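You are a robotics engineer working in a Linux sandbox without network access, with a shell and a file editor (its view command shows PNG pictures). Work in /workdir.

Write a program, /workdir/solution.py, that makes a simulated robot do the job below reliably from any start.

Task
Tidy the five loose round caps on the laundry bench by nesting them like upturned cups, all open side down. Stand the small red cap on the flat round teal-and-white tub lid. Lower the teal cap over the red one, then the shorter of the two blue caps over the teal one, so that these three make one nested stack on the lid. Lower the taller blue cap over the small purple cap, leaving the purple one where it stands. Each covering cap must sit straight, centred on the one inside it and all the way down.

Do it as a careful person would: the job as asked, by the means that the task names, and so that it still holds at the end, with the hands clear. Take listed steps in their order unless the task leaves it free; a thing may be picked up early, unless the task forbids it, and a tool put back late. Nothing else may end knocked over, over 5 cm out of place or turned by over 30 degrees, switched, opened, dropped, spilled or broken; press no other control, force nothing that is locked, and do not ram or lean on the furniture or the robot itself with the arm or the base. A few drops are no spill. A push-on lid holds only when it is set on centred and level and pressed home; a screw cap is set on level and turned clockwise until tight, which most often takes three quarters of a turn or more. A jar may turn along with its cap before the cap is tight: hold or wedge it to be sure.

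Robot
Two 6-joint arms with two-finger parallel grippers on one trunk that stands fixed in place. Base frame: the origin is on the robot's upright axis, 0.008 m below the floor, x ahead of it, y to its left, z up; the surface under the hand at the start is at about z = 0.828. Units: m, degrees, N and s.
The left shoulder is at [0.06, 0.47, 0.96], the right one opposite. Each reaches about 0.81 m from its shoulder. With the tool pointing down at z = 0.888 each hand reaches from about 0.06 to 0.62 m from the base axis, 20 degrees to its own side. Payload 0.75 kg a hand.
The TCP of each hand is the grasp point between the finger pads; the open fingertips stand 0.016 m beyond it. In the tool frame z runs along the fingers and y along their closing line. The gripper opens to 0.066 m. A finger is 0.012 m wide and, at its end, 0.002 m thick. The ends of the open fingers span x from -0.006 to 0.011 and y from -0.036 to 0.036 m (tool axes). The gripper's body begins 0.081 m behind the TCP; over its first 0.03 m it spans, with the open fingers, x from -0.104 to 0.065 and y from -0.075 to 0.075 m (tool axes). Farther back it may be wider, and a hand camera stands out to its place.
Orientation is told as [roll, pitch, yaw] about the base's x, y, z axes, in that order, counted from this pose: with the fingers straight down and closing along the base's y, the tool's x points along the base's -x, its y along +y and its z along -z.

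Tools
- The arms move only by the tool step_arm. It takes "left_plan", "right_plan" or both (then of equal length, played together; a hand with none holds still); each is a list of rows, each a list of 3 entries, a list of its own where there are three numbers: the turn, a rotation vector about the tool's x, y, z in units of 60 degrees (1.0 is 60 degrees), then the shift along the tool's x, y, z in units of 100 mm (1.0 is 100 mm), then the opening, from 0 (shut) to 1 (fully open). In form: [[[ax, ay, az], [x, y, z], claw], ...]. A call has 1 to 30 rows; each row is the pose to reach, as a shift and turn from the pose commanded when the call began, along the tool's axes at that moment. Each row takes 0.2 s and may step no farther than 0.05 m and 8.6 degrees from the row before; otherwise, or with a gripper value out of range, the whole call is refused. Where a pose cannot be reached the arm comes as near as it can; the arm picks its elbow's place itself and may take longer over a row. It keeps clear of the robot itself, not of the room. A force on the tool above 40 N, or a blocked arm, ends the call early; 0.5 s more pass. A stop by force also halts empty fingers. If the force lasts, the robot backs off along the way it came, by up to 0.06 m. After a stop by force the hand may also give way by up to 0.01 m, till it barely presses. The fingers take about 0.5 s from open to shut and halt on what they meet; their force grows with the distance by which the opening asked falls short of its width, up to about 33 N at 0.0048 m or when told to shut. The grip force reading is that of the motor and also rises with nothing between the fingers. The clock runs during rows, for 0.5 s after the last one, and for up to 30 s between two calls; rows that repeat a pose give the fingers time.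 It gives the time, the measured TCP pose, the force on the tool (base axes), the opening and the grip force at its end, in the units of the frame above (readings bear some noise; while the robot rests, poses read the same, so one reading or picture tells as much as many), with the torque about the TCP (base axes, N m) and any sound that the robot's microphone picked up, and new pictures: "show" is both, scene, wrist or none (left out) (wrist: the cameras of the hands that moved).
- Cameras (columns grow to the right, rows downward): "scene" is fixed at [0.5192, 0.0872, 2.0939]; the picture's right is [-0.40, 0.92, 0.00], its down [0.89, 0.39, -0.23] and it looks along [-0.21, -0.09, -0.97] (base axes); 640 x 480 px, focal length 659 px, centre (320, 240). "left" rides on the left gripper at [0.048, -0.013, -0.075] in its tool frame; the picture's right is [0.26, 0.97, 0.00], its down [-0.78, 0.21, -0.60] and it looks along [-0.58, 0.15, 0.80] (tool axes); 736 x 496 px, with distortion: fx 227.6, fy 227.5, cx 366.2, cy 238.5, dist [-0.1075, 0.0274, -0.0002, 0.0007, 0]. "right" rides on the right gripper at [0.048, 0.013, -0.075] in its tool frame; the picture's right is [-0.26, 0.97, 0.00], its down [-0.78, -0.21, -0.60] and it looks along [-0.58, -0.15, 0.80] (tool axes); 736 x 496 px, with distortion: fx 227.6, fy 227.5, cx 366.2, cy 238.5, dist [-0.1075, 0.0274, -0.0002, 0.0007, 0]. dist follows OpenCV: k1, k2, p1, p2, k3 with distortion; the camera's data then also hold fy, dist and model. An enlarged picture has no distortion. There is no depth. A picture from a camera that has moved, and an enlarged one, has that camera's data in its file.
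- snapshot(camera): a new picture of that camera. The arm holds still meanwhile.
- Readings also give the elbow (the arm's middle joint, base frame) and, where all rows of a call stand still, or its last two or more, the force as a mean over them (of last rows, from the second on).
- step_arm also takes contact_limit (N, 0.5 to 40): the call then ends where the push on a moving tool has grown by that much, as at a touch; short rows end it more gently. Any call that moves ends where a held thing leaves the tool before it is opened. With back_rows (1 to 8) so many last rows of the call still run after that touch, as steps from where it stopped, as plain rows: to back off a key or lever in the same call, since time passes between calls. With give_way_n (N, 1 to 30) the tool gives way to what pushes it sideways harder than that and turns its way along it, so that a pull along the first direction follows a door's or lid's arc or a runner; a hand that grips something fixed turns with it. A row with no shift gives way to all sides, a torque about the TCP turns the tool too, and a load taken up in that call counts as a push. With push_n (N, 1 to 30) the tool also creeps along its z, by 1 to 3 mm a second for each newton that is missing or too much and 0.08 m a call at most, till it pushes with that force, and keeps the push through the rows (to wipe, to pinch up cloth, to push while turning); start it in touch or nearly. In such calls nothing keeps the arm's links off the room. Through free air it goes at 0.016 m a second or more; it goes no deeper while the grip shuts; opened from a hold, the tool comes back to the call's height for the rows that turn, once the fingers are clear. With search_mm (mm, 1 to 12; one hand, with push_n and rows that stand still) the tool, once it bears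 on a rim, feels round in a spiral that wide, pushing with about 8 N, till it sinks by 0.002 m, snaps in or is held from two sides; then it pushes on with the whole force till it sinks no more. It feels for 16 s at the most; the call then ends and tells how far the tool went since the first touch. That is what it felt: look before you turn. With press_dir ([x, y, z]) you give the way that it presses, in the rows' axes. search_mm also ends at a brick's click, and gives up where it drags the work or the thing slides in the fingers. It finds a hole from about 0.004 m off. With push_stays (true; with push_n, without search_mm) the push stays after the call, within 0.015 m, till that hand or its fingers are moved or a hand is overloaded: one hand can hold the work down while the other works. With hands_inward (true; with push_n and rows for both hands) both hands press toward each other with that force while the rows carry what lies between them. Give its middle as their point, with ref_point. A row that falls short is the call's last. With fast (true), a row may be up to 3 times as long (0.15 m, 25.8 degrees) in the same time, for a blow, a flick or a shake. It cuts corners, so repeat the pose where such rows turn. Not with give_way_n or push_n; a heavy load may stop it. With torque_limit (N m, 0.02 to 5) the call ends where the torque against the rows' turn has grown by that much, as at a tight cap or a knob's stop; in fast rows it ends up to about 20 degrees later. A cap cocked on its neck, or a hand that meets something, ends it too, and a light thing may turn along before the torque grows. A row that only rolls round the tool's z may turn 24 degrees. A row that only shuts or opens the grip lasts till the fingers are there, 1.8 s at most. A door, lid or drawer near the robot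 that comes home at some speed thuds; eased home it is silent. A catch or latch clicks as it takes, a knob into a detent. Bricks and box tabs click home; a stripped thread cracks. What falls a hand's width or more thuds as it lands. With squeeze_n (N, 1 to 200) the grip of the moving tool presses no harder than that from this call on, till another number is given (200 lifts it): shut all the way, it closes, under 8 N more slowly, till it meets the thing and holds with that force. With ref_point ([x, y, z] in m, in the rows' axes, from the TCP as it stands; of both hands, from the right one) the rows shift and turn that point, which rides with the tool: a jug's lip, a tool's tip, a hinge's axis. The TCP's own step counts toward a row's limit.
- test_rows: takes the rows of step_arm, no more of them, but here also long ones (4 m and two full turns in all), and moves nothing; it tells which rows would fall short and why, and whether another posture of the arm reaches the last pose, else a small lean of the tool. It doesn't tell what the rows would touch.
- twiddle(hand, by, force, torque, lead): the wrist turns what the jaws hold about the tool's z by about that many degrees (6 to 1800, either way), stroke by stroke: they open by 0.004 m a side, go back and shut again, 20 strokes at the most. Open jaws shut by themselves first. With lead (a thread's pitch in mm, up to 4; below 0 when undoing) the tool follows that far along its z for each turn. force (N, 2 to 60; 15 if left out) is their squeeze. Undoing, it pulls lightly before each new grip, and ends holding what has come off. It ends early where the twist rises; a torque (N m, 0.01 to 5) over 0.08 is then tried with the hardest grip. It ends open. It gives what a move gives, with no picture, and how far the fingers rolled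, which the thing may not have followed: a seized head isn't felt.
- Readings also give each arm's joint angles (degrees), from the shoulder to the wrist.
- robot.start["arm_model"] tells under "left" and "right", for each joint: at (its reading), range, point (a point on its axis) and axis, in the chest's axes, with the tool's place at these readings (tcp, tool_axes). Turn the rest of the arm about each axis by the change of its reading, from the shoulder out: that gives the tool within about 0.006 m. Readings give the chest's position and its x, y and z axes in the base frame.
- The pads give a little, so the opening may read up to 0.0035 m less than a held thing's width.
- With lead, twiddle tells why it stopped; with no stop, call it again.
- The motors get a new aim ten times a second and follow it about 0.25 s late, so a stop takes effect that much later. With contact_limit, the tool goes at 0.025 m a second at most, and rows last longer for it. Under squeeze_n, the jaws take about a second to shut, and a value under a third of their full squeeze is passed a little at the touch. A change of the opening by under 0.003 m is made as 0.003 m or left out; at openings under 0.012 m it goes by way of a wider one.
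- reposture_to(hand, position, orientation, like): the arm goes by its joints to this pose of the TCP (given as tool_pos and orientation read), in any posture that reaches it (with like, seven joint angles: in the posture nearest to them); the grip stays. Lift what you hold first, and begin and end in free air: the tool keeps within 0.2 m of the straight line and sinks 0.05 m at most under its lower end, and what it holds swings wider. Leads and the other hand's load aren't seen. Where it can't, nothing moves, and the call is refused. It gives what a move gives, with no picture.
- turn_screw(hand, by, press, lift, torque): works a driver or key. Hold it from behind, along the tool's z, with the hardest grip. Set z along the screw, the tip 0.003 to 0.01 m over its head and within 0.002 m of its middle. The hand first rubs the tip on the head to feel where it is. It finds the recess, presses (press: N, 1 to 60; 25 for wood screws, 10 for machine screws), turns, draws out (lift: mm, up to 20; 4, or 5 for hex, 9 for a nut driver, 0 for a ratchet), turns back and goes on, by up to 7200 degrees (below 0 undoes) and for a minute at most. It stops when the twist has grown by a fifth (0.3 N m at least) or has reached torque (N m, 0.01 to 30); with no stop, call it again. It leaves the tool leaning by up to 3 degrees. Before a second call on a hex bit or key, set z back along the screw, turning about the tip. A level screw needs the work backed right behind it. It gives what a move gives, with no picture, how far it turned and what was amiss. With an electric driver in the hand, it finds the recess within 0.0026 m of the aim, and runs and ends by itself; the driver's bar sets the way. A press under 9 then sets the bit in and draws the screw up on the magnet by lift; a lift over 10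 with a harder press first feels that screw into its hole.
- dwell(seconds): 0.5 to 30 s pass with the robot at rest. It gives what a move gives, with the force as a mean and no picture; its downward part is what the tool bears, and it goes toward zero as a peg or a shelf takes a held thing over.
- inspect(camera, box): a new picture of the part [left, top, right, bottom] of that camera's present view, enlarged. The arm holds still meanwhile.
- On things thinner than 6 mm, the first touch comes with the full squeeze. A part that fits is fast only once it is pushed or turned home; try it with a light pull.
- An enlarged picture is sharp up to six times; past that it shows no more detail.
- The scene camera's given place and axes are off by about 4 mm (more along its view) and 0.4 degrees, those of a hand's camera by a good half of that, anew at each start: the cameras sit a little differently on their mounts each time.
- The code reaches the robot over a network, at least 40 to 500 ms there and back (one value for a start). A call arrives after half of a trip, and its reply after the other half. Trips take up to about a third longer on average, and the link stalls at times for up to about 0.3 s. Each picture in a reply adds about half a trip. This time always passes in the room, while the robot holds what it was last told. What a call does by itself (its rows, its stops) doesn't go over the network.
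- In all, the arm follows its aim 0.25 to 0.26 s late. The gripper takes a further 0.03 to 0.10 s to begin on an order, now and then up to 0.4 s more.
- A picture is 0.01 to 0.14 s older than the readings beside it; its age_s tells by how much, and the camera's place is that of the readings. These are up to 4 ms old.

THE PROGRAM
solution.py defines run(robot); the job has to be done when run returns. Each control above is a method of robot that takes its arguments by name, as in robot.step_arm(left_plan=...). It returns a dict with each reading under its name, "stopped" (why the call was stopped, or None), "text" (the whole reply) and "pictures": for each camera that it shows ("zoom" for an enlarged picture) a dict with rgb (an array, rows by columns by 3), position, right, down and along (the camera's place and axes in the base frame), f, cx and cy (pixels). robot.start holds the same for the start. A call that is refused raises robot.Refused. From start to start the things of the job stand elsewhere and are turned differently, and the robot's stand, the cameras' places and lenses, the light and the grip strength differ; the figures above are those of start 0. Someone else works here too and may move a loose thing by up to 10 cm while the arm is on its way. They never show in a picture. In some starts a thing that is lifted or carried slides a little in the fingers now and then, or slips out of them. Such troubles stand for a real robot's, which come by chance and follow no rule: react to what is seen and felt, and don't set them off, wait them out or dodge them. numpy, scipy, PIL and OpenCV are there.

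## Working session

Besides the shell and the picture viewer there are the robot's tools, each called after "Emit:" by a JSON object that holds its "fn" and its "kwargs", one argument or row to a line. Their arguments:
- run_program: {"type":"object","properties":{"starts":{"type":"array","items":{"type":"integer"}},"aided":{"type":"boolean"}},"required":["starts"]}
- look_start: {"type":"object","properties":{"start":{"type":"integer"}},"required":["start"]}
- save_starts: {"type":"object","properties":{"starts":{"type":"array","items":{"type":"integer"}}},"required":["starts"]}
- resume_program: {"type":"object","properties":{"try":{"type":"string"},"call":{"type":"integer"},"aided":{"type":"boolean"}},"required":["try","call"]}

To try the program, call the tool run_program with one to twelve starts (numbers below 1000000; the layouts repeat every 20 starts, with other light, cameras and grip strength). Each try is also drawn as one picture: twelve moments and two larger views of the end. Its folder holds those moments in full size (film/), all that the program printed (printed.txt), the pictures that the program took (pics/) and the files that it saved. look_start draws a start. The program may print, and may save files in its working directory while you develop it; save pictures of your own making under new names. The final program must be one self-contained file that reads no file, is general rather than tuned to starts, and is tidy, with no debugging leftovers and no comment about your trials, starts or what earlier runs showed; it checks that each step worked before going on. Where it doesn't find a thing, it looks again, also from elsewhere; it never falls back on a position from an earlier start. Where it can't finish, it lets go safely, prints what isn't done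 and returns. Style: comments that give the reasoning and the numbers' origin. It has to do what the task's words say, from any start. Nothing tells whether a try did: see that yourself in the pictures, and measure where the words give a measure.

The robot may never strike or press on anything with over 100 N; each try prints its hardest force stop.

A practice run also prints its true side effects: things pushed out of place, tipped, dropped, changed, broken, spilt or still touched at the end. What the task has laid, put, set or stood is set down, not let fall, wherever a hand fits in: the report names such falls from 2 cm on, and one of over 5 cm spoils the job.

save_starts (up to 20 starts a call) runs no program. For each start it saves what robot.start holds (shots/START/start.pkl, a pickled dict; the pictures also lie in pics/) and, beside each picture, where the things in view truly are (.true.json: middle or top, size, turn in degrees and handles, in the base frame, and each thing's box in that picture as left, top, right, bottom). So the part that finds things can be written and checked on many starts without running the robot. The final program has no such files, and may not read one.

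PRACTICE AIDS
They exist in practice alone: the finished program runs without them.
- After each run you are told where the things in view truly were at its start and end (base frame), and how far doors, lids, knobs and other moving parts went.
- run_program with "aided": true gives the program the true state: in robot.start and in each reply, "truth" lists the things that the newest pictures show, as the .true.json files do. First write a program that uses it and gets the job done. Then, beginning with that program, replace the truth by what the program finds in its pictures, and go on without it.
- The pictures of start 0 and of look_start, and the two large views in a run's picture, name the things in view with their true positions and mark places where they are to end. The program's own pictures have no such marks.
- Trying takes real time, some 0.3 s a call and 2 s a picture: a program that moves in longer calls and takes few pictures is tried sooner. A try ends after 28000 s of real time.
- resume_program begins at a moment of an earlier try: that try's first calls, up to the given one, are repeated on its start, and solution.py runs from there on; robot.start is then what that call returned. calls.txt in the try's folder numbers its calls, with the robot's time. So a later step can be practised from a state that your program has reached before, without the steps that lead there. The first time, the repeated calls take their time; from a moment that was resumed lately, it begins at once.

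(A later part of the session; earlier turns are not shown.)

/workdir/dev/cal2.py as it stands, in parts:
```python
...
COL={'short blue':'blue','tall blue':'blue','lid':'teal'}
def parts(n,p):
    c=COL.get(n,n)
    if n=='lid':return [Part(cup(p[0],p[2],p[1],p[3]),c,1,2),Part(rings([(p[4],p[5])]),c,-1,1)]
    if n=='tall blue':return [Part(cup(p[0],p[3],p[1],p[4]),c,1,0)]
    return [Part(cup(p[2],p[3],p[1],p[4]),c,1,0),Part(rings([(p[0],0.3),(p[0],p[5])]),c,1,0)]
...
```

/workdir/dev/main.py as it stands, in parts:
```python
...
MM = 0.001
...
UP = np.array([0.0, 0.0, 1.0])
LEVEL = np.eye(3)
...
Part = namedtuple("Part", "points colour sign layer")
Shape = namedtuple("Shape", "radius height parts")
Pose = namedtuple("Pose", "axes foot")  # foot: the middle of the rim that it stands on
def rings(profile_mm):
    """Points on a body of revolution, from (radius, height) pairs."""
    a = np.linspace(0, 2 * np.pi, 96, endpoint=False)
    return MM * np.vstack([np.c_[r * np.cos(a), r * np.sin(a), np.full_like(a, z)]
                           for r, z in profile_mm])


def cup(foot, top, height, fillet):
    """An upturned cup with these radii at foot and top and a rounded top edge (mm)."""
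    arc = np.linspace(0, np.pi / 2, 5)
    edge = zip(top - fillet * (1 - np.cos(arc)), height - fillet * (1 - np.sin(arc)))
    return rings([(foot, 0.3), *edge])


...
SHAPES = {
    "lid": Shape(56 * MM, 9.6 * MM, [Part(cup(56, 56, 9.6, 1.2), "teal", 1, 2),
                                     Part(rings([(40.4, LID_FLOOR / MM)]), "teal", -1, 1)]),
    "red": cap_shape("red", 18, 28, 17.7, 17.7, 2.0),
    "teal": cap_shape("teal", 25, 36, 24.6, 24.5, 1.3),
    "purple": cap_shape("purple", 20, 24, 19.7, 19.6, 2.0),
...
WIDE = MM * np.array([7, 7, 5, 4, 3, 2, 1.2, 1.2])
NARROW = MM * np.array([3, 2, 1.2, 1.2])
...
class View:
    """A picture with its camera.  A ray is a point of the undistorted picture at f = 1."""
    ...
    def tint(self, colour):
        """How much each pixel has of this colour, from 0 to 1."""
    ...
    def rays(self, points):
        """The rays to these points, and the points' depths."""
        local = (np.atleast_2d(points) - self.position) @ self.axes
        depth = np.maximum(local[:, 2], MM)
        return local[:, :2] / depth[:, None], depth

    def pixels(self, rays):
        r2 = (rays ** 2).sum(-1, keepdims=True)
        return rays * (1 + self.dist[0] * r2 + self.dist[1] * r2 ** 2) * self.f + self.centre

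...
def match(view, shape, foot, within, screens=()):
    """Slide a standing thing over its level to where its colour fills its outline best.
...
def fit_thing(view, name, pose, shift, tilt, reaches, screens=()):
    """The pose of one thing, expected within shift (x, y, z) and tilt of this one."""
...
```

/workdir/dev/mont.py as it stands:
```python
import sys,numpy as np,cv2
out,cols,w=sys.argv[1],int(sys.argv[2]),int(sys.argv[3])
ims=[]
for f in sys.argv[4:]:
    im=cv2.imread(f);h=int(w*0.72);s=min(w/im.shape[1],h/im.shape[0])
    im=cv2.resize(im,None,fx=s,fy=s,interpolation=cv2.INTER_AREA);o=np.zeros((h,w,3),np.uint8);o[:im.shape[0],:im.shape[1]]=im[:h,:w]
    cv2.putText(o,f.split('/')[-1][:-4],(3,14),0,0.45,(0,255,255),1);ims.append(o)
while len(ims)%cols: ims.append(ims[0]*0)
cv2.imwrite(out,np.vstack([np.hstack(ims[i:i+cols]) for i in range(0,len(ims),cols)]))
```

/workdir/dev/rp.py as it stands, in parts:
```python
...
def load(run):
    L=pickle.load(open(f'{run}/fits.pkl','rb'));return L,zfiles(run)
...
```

Emit:
{"fn": "run_program", "kwargs": {
  "starts": [3,4,5,6,7,8],
  "aided": true
}}

```text
start 3: the program ran to its end; ended at 8 s after 9 calls; force stops 0; side effects: none; picture: runs/007_start3/film.png
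truly, at the start (base frame, m): lid middle [0.308, 0.188, 0.825], turned -93.0 degrees; lid middle [0.402, 0.073, 0.816], turned -93.0 degrees; lid middle [0.41, 0.243, 0.829], turned -93.0 degrees; lid middle [0.425, -0.098, 0.831], turned -93.0 degrees; lid middle [0.312, -0.153, 0.837], turned -93.0 degrees; lid middle [0.298, -0.032, 0.823], turned -93.0 degrees; rack light button middle [0.528, -0.328, 0.827], slid to -0.0 (shut 0.0, open 0.002)
truly, at the end (base frame, m): lid middle [0.308, 0.188, 0.825], turned -93.0 degrees; lid middle [0.402, 0.073, 0.816], turned -93.0 degrees; lid middle [0.41, 0.243, 0.829], turned -93.0 degrees; lid middle [0.425, -0.098, 0.831], turned -93.0 degrees; lid middle [0.312, -0.153, 0.837], turned -93.0 degrees; lid middle [0.298, -0.032, 0.823], turned -93.0 degrees; sponge middle [0.501, -0.517, 0.828]; fan swing button middle [0.55, -0.41, 0.827], slid to -0.0 (shut 0.0, open 0.002); rack light button middle [0.528, -0.328, 0.827], slid to -0.0 (shut 0.0, open 0.002); fan remote middle [0.565, -0.42, 0.819], turned -98.0 degrees; fan speed button middle [0.575, -0.413, 0.827], slid to -0.0 (shut 0.0, open 0.002); rack down button middle [0.553, -0.327, 0.827], slid to -0.0 (shut 0.0, open 0.002); plastic hanger middle [0.644, 0.478, 0.814], turned -93.0 degrees; fan remote power button middle [0.6, -0.416, 0.827], slid to -0.0 (shut 0.0, open 0.002); drying rack remote middle [0.569, -0.335, 0.819], turned -89.0 degrees; rack stop button middle [0.578, -0.327, 0.827], slid to -0.0 (shut 0.0, open 0.002)
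truly, parts that move: rack light button slides from 0 (shut) to 2 (open) mm: -0 at the start, -0 to -0 on the way, -0 at the end; fan swing button slides from 0 (shut) to 2 (open) mm: -0 at the start, -0 to -0 on the way, -0 at the end; rack down button slides from 0 (shut) to 2 (open) mm: -0 at the start, -0 to -0 on the way, -0 at the end; rack stop button slides from 0 (shut) to 2 (open) mm: -0 at the start, -0 to -0 on the way, -0 at the end; rack up button slides from 0 (shut) to 2 (open) mm: -0 at the start, -0 to -0 on the way, -0 at the end; fan speed button slides from 0 (shut) to 2 (open) mm: -0 at the start, -0 to -0 on the way, -0 at the end; fan remote power button slides from 0 (shut) to 2 (open) mm: -0 at the start, -0 to -0 on the way, -0 at the end

start 4: the program ran to its end; ended at 5 s after 9 calls; force stops 0; side effects: none; picture: runs/007_start4/film.png
truly, at the start (base frame, m): lid middle [0.292, 0.179, 0.829], turned -89.0 degrees; lid middle [0.393, 0.07, 0.82], turned -89.0 degrees; lid middle [0.392, 0.24, 0.833], turned -89.0 degrees; lid middle [0.425, -0.1, 0.835], turned -89.0 degrees; lid middle [0.315, -0.161, 0.841], turned -89.0 degrees; lid middle [0.294, -0.041, 0.827], turned -89.0 degrees
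truly, at the end (base frame, m): lid middle [0.292, 0.179, 0.829], turned -89.0 degrees; lid middle [0.393, 0.07, 0.82], turned -89.0 degrees; lid middle [0.392, 0.24, 0.833], turned -89.0 degrees; lid middle [0.425, -0.1, 0.835], turned -89.0 degrees; lid middle [0.315, -0.161, 0.841], turned -89.0 degrees; lid middle [0.294, -0.041, 0.827], turned -89.0 degrees; sponge middle [0.523, -0.514, 0.832]; plastic hanger middle [0.612, 0.487, 0.818], turned -89.0 degrees; fan swing button middle [0.567, -0.404, 0.831], slid to -0.0 (shut 0.0, open 0.002); fan remote middle [0.582, -0.414, 0.823], turned -94.0 degrees; fan speed button middle [0.592, -0.406, 0.831], slid to -0.0 (shut 0.0, open 0.002); fan remote power button middle [0.617, -0.408, 0.831], slid to -0.0 (shut 0.0, open 0.002); drying rack remote middle [0.582, -0.329, 0.823], turned -85.0 degrees; clothes peg middle [0.638, -0.526, 0.82], turned -14.0 degrees; peg jaw middle [0.644, -0.52, 0.82], turned to -0.0 degrees (shut 0.0, open 16.0)
truly, parts that move: fan swing button slides from 0 (shut) to 2 (open) mm: -0 at the start, -0 to -0 on the way, -0 at the end; fan speed button slides from 0 (shut) to 2 (open) mm: -0 at the start, -0 to -0 on the way, -0 at the end; fan remote power button slides from 0 (shut) to 2 (open) mm: -0 at the start, -0 to -0 on the way, -0 at the end; peg jaw turns from 0 (shut) to 16 (open) degrees: -0 at the start, -0 to -0 on the way, -0 at the end

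start 5: the program ran to its end; ended at 7 s after 9 calls; force stops 0; side effects: none; picture: runs/007_start5/film.png
truly, at the start (base frame, m): lid middle [0.324, 0.177, 0.838], turned -85.0 degrees; lid middle [0.432, 0.076, 0.829], turned -85.0 degrees; lid middle [0.418, 0.245, 0.842], turned -85.0 degrees; lid middle [0.476, -0.091, 0.844], turned -85.0 degrees; lid middle [0.372, -0.16, 0.85], turned -85.0 degrees; lid middle [0.342, -0.042, 0.836], turned -85.0 degrees
truly, at the end (base frame, m): lid middle [0.324, 0.177, 0.838], turned -85.0 degrees; lid middle [0.432, 0.076, 0.829], turned -85.0 degrees; lid middle [0.418, 0.245, 0.842], turned -85.0 degrees; lid middle [0.476, -0.091, 0.844], turned -85.0 degrees; lid middle [0.372, -0.16, 0.85], turned -85.0 degrees; lid middle [0.342, -0.042, 0.836], turned -85.0 degrees; plastic hanger middle [0.62, 0.508, 0.827], turned -85.0 degrees; sponge middle [0.605, -0.497, 0.84]; fan swing button middle [0.641, -0.384, 0.84], slid to -0.0 (shut 0.0, open 0.002); fan remote middle [0.657, -0.392, 0.831], turned -90.0 degrees; fan speed button middle [0.666, -0.384, 0.84], slid to -0.0 (shut 0.0, open 0.002); drying rack remote middle [0.65, -0.308, 0.831], turned -81.0 degrees
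truly, parts that move: fan swing button slides from 0 (shut) to 2 (open) mm: -0 at the start, -0 to -0 on the way, -0 at the end; fan speed button slides from 0 (shut) to 2 (open) mm: -0 at the start, -0 to -0 on the way, -0 at the end

start 6: the program ran to its end; ended at 7 s after 9 calls; force stops 0; side effects: none; picture: runs/007_start6/film.png
truly, at the start (base frame, m): lid middle [0.354, 0.167, 0.836], turned -84.0 degrees; lid middle [0.464, 0.068, 0.827], turned -84.0 degrees; lid middle [0.447, 0.237, 0.84], turned -84.0 degrees; lid middle [0.511, -0.098, 0.842], turned -84.0 degrees; lid middle [0.408, -0.169, 0.848], turned -84.0 degrees; lid middle [0.376, -0.051, 0.834], turned -84.0 degrees; rack light button middle [0.647, -0.31, 0.838], slid to -0.0 (shut 0.0, open 0.002); rack down button middle [0.672, -0.306, 0.838], slid to -0.0 (shut 0.0, open 0.002)
truly, at the end (base frame, m): lid middle [0.354, 0.167, 0.836], turned -84.0 degrees; lid middle [0.464, 0.068, 0.827], turned -84.0 degrees; lid middle [0.447, 0.237, 0.84], turned -84.0 degrees; lid middle [0.511, -0.098, 0.842], turned -84.0 degrees; lid middle [0.408, -0.169, 0.848], turned -84.0 degrees; lid middle [0.376, -0.051, 0.834], turned -84.0 degrees; plastic hanger middle [0.644, 0.503, 0.825], turned -84.0 degrees; sponge middle [0.648, -0.501, 0.839]; rack light button middle [0.647, -0.31, 0.838], slid to -0.0 (shut 0.0, open 0.002); rack down button middle [0.672, -0.306, 0.838], slid to -0.0 (shut 0.0, open 0.002); fan remote middle [0.697, -0.396, 0.83], turned -89.0 degrees; drying rack remote middle [0.689, -0.311, 0.83], turned -80.0 degrees
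truly, parts that move: rack light button slides from 0 (shut) to 2 (open) mm: -0 at the start, -0 to -0 on the way, -0 at the end; rack down button slides from 0 (shut) to 2 (open) mm: -0 at the start, -0 to -0 on the way, -0 at the end

start 7: the program ran to its end; ended at 4 s after 9 calls; force stops 0; side effects: none; picture: runs/007_start7/film.png
truly, at the start (base frame, m): lid middle [0.334, 0.182, 0.837], turned -87.0 degrees; lid middle [0.44, 0.077, 0.828], turned -87.0 degrees; lid middle [0.431, 0.247, 0.841], turned -87.0 degrees; lid middle [0.478, -0.091, 0.843], turned -87.0 degrees; lid middle [0.372, -0.156, 0.849], turned -87.0 degrees; lid middle [0.346, -0.037, 0.835], turned -87.0 degrees; plastic hanger middle [0.641, 0.503, 0.826], turned -87.0 degrees
truly, at the end (base frame, m): lid middle [0.334, 0.182, 0.837], turned -87.0 degrees; lid middle [0.44, 0.077, 0.828], turned -87.0 degrees; lid middle [0.431, 0.247, 0.841], turned -87.0 degrees; lid middle [0.478, -0.091, 0.843], turned -87.0 degrees; lid middle [0.372, -0.156, 0.849], turned -87.0 degrees; lid middle [0.346, -0.037, 0.835], turned -87.0 degrees; sponge middle [0.595, -0.5, 0.839]; plastic hanger middle [0.641, 0.503, 0.826], turned -87.0 degrees; fan swing button middle [0.634, -0.389, 0.838], slid to -0.0 (shut 0.0, open 0.002); rack light button middle [0.603, -0.31, 0.838], slid to -0.0 (shut 0.0, open 0.002); fan remote middle [0.649, -0.397, 0.83], turned -92.0 degrees; rack down button middle [0.628, -0.306, 0.838], slid to -0.0 (shut 0.0, open 0.002); drying rack remote middle [0.645, -0.313, 0.83], turned -83.0 degrees; clothes peg middle [0.709, -0.508, 0.828], turned -12.0 degrees; peg jaw middle [0.715, -0.502, 0.828], turned to -0.0 degrees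 (shut 0.0, open 16.0)
truly, parts that move: rack light button slides from 0 (shut) to 2 (open) mm: -0 at the start, -0 to -0 on the way, -0 at the end; rack down button slides from 0 (shut) to 2 (open) mm: -0 at the start, -0 to -0 on the way, -0 at the end; fan swing button slides from 0 (shut) to 2 (open) mm: -0 at the start, -0 to -0 on the way, -0 at the end; peg jaw turns from 0 (shut) to 16 (open) degrees: -0 at the start, -0 to -0 on the way, -0 at the end

start 8: the program ran to its end; ended at 4 s after 9 calls; force stops 0; side effects: none; picture: runs/007_start8/film.png
truly, at the start (base frame, m): lid middle [0.383, 0.169, 0.825], turned -95.0 degrees; lid middle [0.473, 0.051, 0.816], turned -95.0 degrees; lid middle [0.489, 0.22, 0.829], turned -95.0 degrees; lid middle [0.487, -0.122, 0.831], turned -95.0 degrees; lid middle [0.372, -0.171, 0.837], turned -95.0 degrees; lid middle [0.363, -0.05, 0.823], turned -95.0 degrees; drying rack remote middle [0.62, -0.365, 0.819], turned -91.0 degrees
truly, at the end (base frame, m): lid middle [0.383, 0.169, 0.825], turned -95.0 degrees; lid middle [0.473, 0.051, 0.816], turned -95.0 degrees; lid middle [0.489, 0.22, 0.829], turned -95.0 degrees; lid middle [0.487, -0.122, 0.831], turned -95.0 degrees; lid middle [0.372, -0.171, 0.837], turned -95.0 degrees; lid middle [0.363, -0.05, 0.823], turned -95.0 degrees; sponge middle [0.543, -0.544, 0.828]; fan swing button middle [0.598, -0.439, 0.827], slid to -0.0 (shut 0.0, open 0.002); rack light button middle [0.579, -0.356, 0.827], slid to -0.0 (shut 0.0, open 0.002); fan remote middle [0.612, -0.449, 0.819], turned -100.0 degrees; fan speed button middle [0.623, -0.443, 0.827], slid to -0.0 (shut 0.0, open 0.002); rack down button middle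 [0.604, -0.356, 0.827], slid to -0.0 (shut 0.0, open 0.002); drying rack remote middle [0.62, -0.365, 0.819], turned -91.0 degrees; rack stop button middle [0.629, -0.357, 0.827], slid to -0.0 (shut 0.0, open 0.002); rack up button middle [0.654, -0.358, 0.827], slid to -0.0 (shut 0.0, open 0.002); clothes peg middle [0.656, -0.567, 0.816], turned -20.0 degrees
truly, parts that move: fan swing button slides from 0 (shut) to 2 (open) mm: -0 at the start, -0 to -0 on the way, -0 at the end; rack light button slides from 0 (shut) to 2 (open) mm: -0 at the start, -0 to -0 on the way, -0 at the end; fan speed button slides from 0 (shut) to 2 (open) mm: -0 at the start, -0 to -0 on the way, -0 at the end; rack down button slides from 0 (shut) to 2 (open) mm: -0 at the start, -0 to -0 on the way, -0 at the end; rack stop button slides from 0 (shut) to 2 (open) mm: -0 at the start, -0 to -0 on the way, -0 at the end; rack up button slides from 0 (shut) to 2 (open) mm: -0 at the start, -0 to -0 on the way, -0 at the end
```

```bash
cd /workdir && cat > dev/cal4.py <<'E'
import sys;sys.path.insert(0,'dev')
from rp import *
from cal2 import parts,COL
SHAPES['lid']=Shape(.055,.0096,parts('lid',[55,9.6,55.1,1.8,39.75,8.2]))
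D={'red':(17.5,17.4,28,1.7),'teal':(24.5,24.4,36,1.7),'short blue':(28.5,28.4,40,1.7),'purple':(19.5,19.4,24,1.7),'tall blue':(28,27.25,52,3.8)}
for n,(R,r,h,f) in D.items():
    SHAPES[n]=Shape(R*MM,h*MM,[Part(cup(R,r,h,f),COL.get(n,n),1,0)])
    SHAPES[n+'T']=Shape(R*MM,h*MM,[Part(rings([(r-(.3 if f<3 else 0),h-f)]),COL.get(n,n),1,0)])
ims=[];RR=[]
for s in range(3,9):
    T,O=pickle.load(open(f'runs/007_start{s}/z.pkl','rb'));sc=View(O['scene'])
    v=View(O['lid']);foot,c=match(v,SHAPES['lid'],np.r_[T['lid']['centre'][:2],.82],.05)
    p,q=fit_thing(v,'lid',Pose(LEVEL,foot),[.03]*3,1e-4,WIDE);b=p.foot[2];bt=T['lid']['foot_top_z'][0]
    print(s,'lid',(p.foot-np.r_[T['lid']['centre'][:2],bt])*1e3,round(q,2));rr=[]
    for n in D:
        v=View(O[n]);foot,c=match(v,SHAPES[n],np.r_[T[n]['centre'][:2],b],.05);o=[]
        for m in (n,n+'T'):
            F=[fit_thing(v,m,Pose(LEVEL,foot+d),[.01,.01,1e-5],1e-4,WIDE[2:]) for d in np.array([[0,0,0],[2,2,0],[-2,2,0],[0,-3,0]])*MM]
            X=np.array([f[0].foot for f in F]);o.append((X.mean(0),np.ptp(X,axis=0).max()*1e3,np.mean([f[1] for f in F])))
        pz,qz=fit_thing(v,n+'T',Pose(LEVEL,o[1][0]),[.05]*3,1e-4,NARROW)
        w=''
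        if 'blue' in n:
            m='short blue' if n[0]=='t' else 'tall blue';w=[round(fit_thing(v,k,Pose(LEVEL,foot),[.01,.01,1e-5],1e-4,WIDE[2:])[1],2) for k in (m,m+'T')]
        print('  %-10s c%.2f full sp%.2f q%.2f top sp%.2f q%.2f'%(n,c,*o[0][1:],*o[1][1:]),'diff',(o[0][0]-o[1][0])[:2]*1e3,'dz %.1f'%((pz.foot[2]-b)*1e3),np.array(w))
E
python dev/cal4.py
```

```text
3 lid [  7.43 -13.18  -2.94] 0.86
  red        c0.86 full sp0.01 q0.75 top sp0.00 q0.92 diff [0.14 0.1 ] dz 5.8 
  teal       c0.92 full sp0.01 q0.85 top sp0.03 q0.73 diff [ 0.04 -0.18] dz 7.7 
  short blue c0.80 full sp0.00 q0.86 top sp0.00 q0.54 diff [0.28 0.6 ] dz 15.5 [0.32 0.45]
  purple     c0.57 full sp0.00 q0.71 top sp0.39 q0.53 diff [0.22 0.38] dz -7.4 
  tall blue  c0.78 full sp0.00 q0.61 top sp0.00 q0.54 diff [0.6  0.42] dz 14.7 [0.48 0.93]
4 lid [-10.72  -2.92 -15.74] 0.83
  red        c0.86 full sp0.00 q0.79 top sp0.00 q0.66 diff [ 0.29 -0.26] dz 17.4 
  teal       c0.78 full sp0.00 q0.69 top sp0.00 q0.58 diff [ 0.27 -0.32] dz 13.6 
  short blue c0.83 full sp0.00 q0.73 top sp0.01 q0.69 diff [0.32 0.06] dz 10.8 [0.52 0.4 ]
  purple     c0.32 full sp0.00 q0.68 top sp1.95 q0.35 diff [-0.79 -0.19] dz 16.6 
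  tall blue  c0.67 full sp0.00 q0.68 top sp0.01 q0.57 diff [-0.5  -0.26] dz 15.3 [0.43 0.83]
5 lid [  5.04  -8.58 -10.71] 0.89
  red        c0.85 full sp0.01 q0.67 top sp5.83 q0.76 diff [-0.35  1.22] dz 8.2 
  teal       c0.79 full sp0.00 q0.80 top sp0.00 q0.72 diff [ 0.18 -0.5 ] dz 8.7 
  short blue c0.92 full sp0.01 q0.83 top sp0.02 q0.53 diff [-0.31  0.2 ] dz 10.8 [0.5  0.48]
  purple     c0.63 full sp0.00 q0.75 top sp0.02 q0.47 diff [-1.65 -0.2 ] dz 15.9 
  tall blue  c0.86 full sp6.28 q0.47 top sp0.02 q0.51 diff [ 0.24 -2.06] dz 11.3 [0.56 0.87]
6 lid [ 8.69 -2.06 -6.69] 0.92
  red        c0.87 full sp0.00 q0.86 top sp4.31 q0.77 diff [-0.74 -0.38] dz 7.3 
  teal       c0.92 full sp0.00 q0.82 top sp0.01 q0.69 diff [ 0.22 -0.02] dz 9.1 
  short blue c0.83 full sp0.00 q0.82 top sp0.00 q0.60 diff [-0.06  0.69] dz 10.6 [0.41 0.41]
  purple     c0.68 full sp0.00 q0.86 top sp3.03 q0.58 diff [0.18 1.2 ] dz 11.5 
  tall blue  c0.81 full sp0.01 q0.64 top sp0.00 q0.54 diff [0.53 0.62] dz 11.3 [0.34 0.85]
7 lid [ 1.22  4.92 -3.47] 0.87
  red        c0.84 full sp0.00 q0.87 top sp0.00 q0.66 diff [ 0.37 -0.09] dz 14.6 
  teal       c0.83 full sp0.00 q0.84 top sp0.01 q0.60 diff [ 0.35 -0.27] dz 10.3 
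  short blue c0.85 full sp0.00 q0.92 top sp0.00 q0.68 diff [0.32 0.4 ] dz 8.0 [0.44 0.42]
  purple     c0.46 full sp0.00 q0.90 top sp3.03 q0.54 diff [0.42 1.02] dz 12.0 
  tall blue  c0.82 full sp0.00 q0.66 top sp0.00 q0.55 diff [0.53 0.21] dz 9.6 [0.41 0.76]
8 lid [ 3.4  -6.32 -6.08] 0.9
  red        c0.87 full sp0.00 q0.81 top sp0.00 q0.68 diff [ 0.33 -0.18] dz 10.8 
  teal       c0.79 full sp0.00 q0.85 top sp0.01 q0.67 diff [ 0.23 -0.41] dz 9.6 
  short blue c0.92 full sp0.00 q0.87 top sp0.00 q0.76 diff [0.3 0.1] dz 7.2 [0.63 0.43]
  purple     c0.51 full sp0.00 q0.69 top sp0.03 q0.65 diff [-0.27 -0.01] dz 6.4 
  tall blue  c0.82 full sp0.01 q0.64 top sp0.00 q0.68 diff [ 0.3  -0.23] dz 8.1 [0.46 0.66]
```

```bash
cd /workdir && python - <<'E'
import sys;sys.path.insert(0,'dev')
from rp import *
ims=[[],[],[],[]]
for s in range(3,9):
    T,O=pickle.load(open(f'runs/007_start{s}/z.pkl','rb'));o=[]
    for n in ('red','teal','short blue','purple','tall blue','lid'):
        v=View(O[n]);foot,c=match(v,SHAPES[n],np.r_[T[n]['centre'][:2],T[n]['foot_top_z'][0]],.05)
        x,y=v.pixels(v.rays(foot+UP*SHAPES[n].height+(n=='lid')*np.array([-.02,0,0]))[0])[0].astype(int)
        o.append('%s h%.0f c%.2f'%(n,np.median(v.hue[y-20:y+20,x-20:x+20]),np.median(v.chroma[y-20:y+20,x-20:x+20])))
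        if n in('purple','tall blue'):
            k=0 if n=='purple' else 2;sl=np.s_[y-130:y+170,x-130:x+170]
            ims[k].append(O[n]['rgb'][sl][:,:,::-1]);ims[k+1].append(cv2.cvtColor(np.uint8(255*v.tint(SHAPES[n].parts[0].colour)[sl]),cv2.COLOR_GRAY2BGR))
    print(s,o,'wood h%.0f c%.2f'%(np.median(v.hue[:40]),np.median(v.chroma[:40])))
cv2.imwrite('pics/a.png',np.vstack([np.hstack(r) for r in ims]))
E
```

```text
3 ['red h3 c0.84', 'teal h179 c0.78', 'short blue h212 c0.84', 'purple h271 c0.50', 'tall blue h211 c0.92', 'lid h79 c0.04'] wood h42 c0.32
4 ['red h359 c0.79', 'teal h183 c0.82', 'short blue h218 c0.63', 'purple h253 c0.22', 'tall blue h220 c0.45', 'lid h195 c0.04'] wood h41 c0.22
5 ['red h1 c1.04', 'teal h183 c0.86', 'short blue h213 c0.91', 'purple h263 c0.48', 'tall blue h214 c0.90', 'lid h192 c0.05'] wood h42 c0.25
6 ['red h358 c0.71', 'teal h183 c0.78', 'short blue h213 c0.89', 'purple h270 c0.55', 'tall blue h212 c0.97', 'lid h180 c0.00'] wood h35 c0.27
7 ['red h359 c0.65', 'teal h182 c0.77', 'short blue h214 c0.82', 'purple h261 c0.35', 'tall blue h213 c0.88', 'lid h171 c0.03'] wood h41 c0.24
8 ['red h1 c0.98', 'teal h183 c0.85', 'short blue h215 c0.83', 'purple h264 c0.39', 'tall blue h216 c0.78', 'lid h196 c0.02'] wood h38 c0.24
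```

View /workdir/pics/a.png

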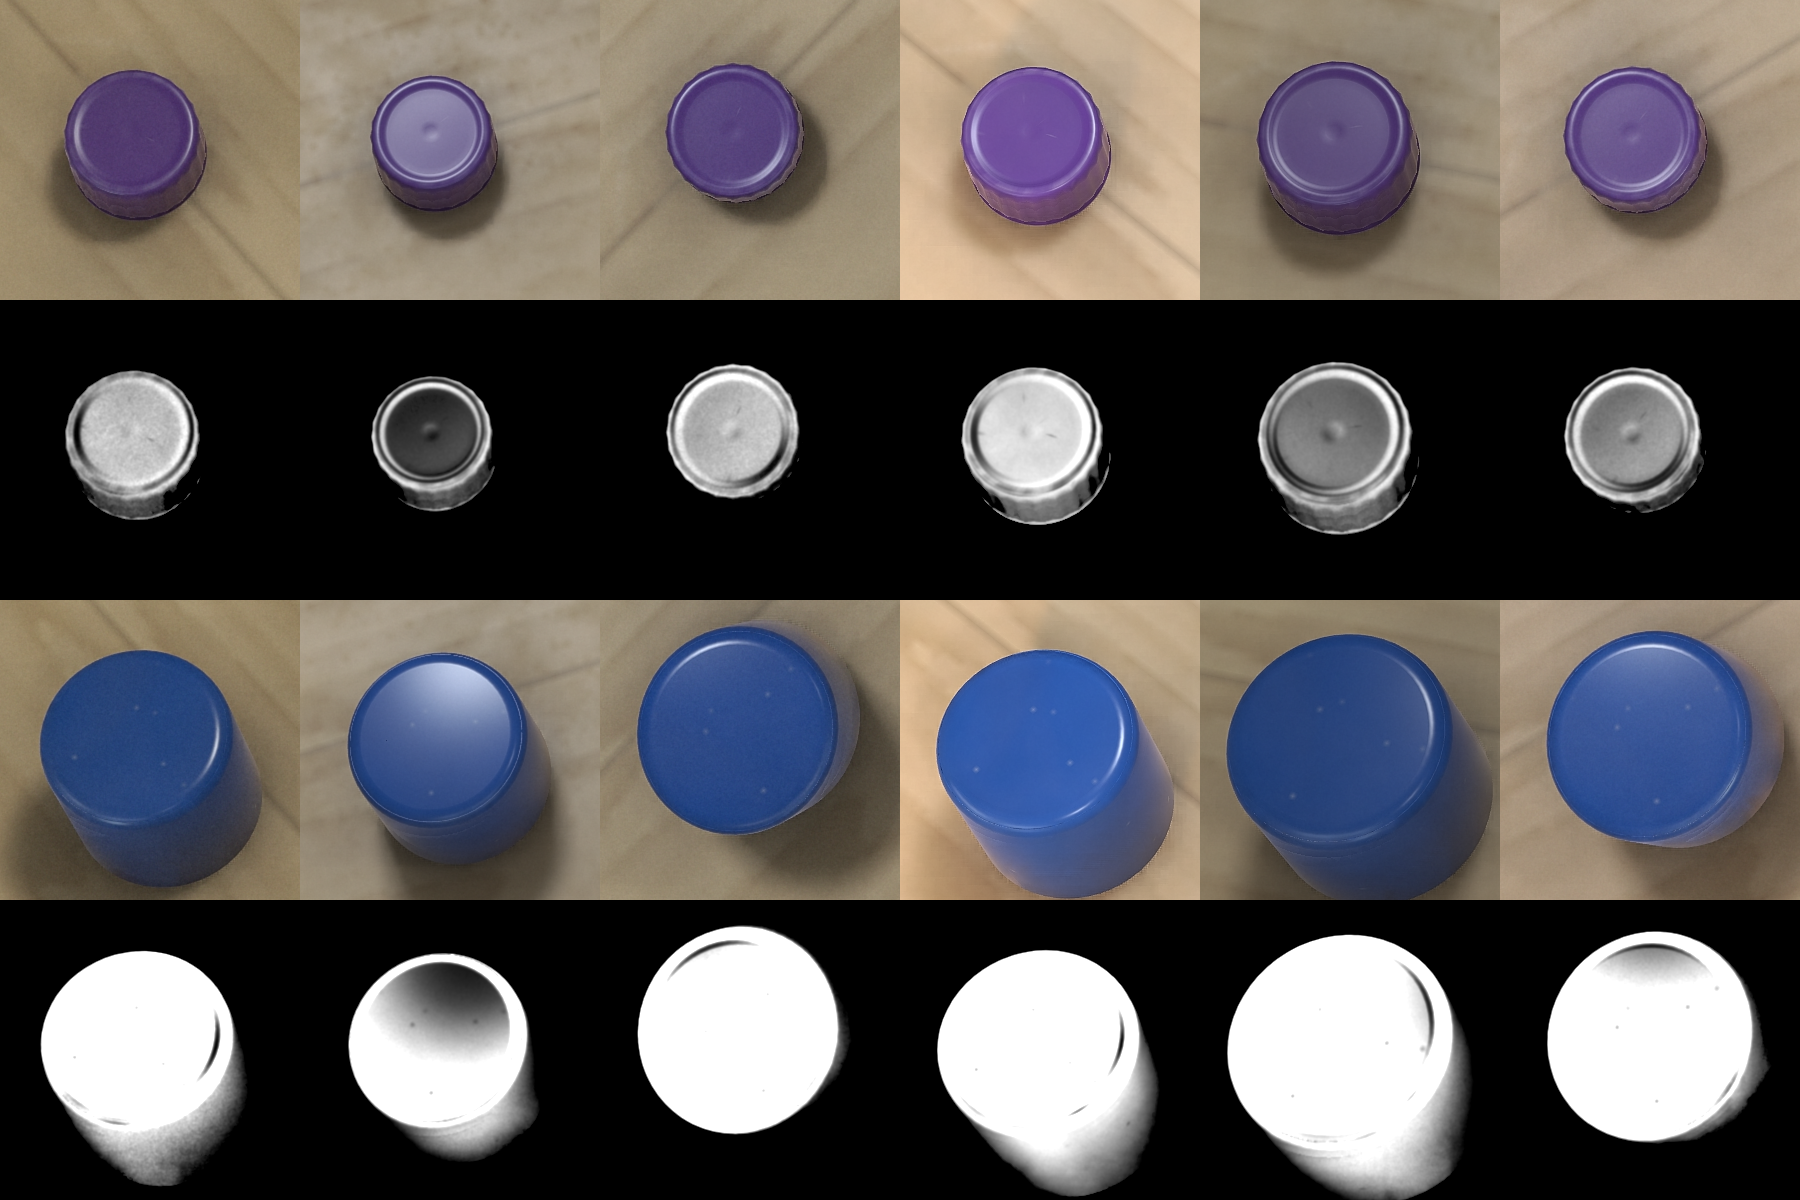

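```bash
cd /workdir && python dev/mont.py pics/a.png 3 640 $(for s in 3 4 5 6 7 8; do ls runs/007_start$s/pics/*scene.png | tail -1; done)
```

```text
(no output)
```

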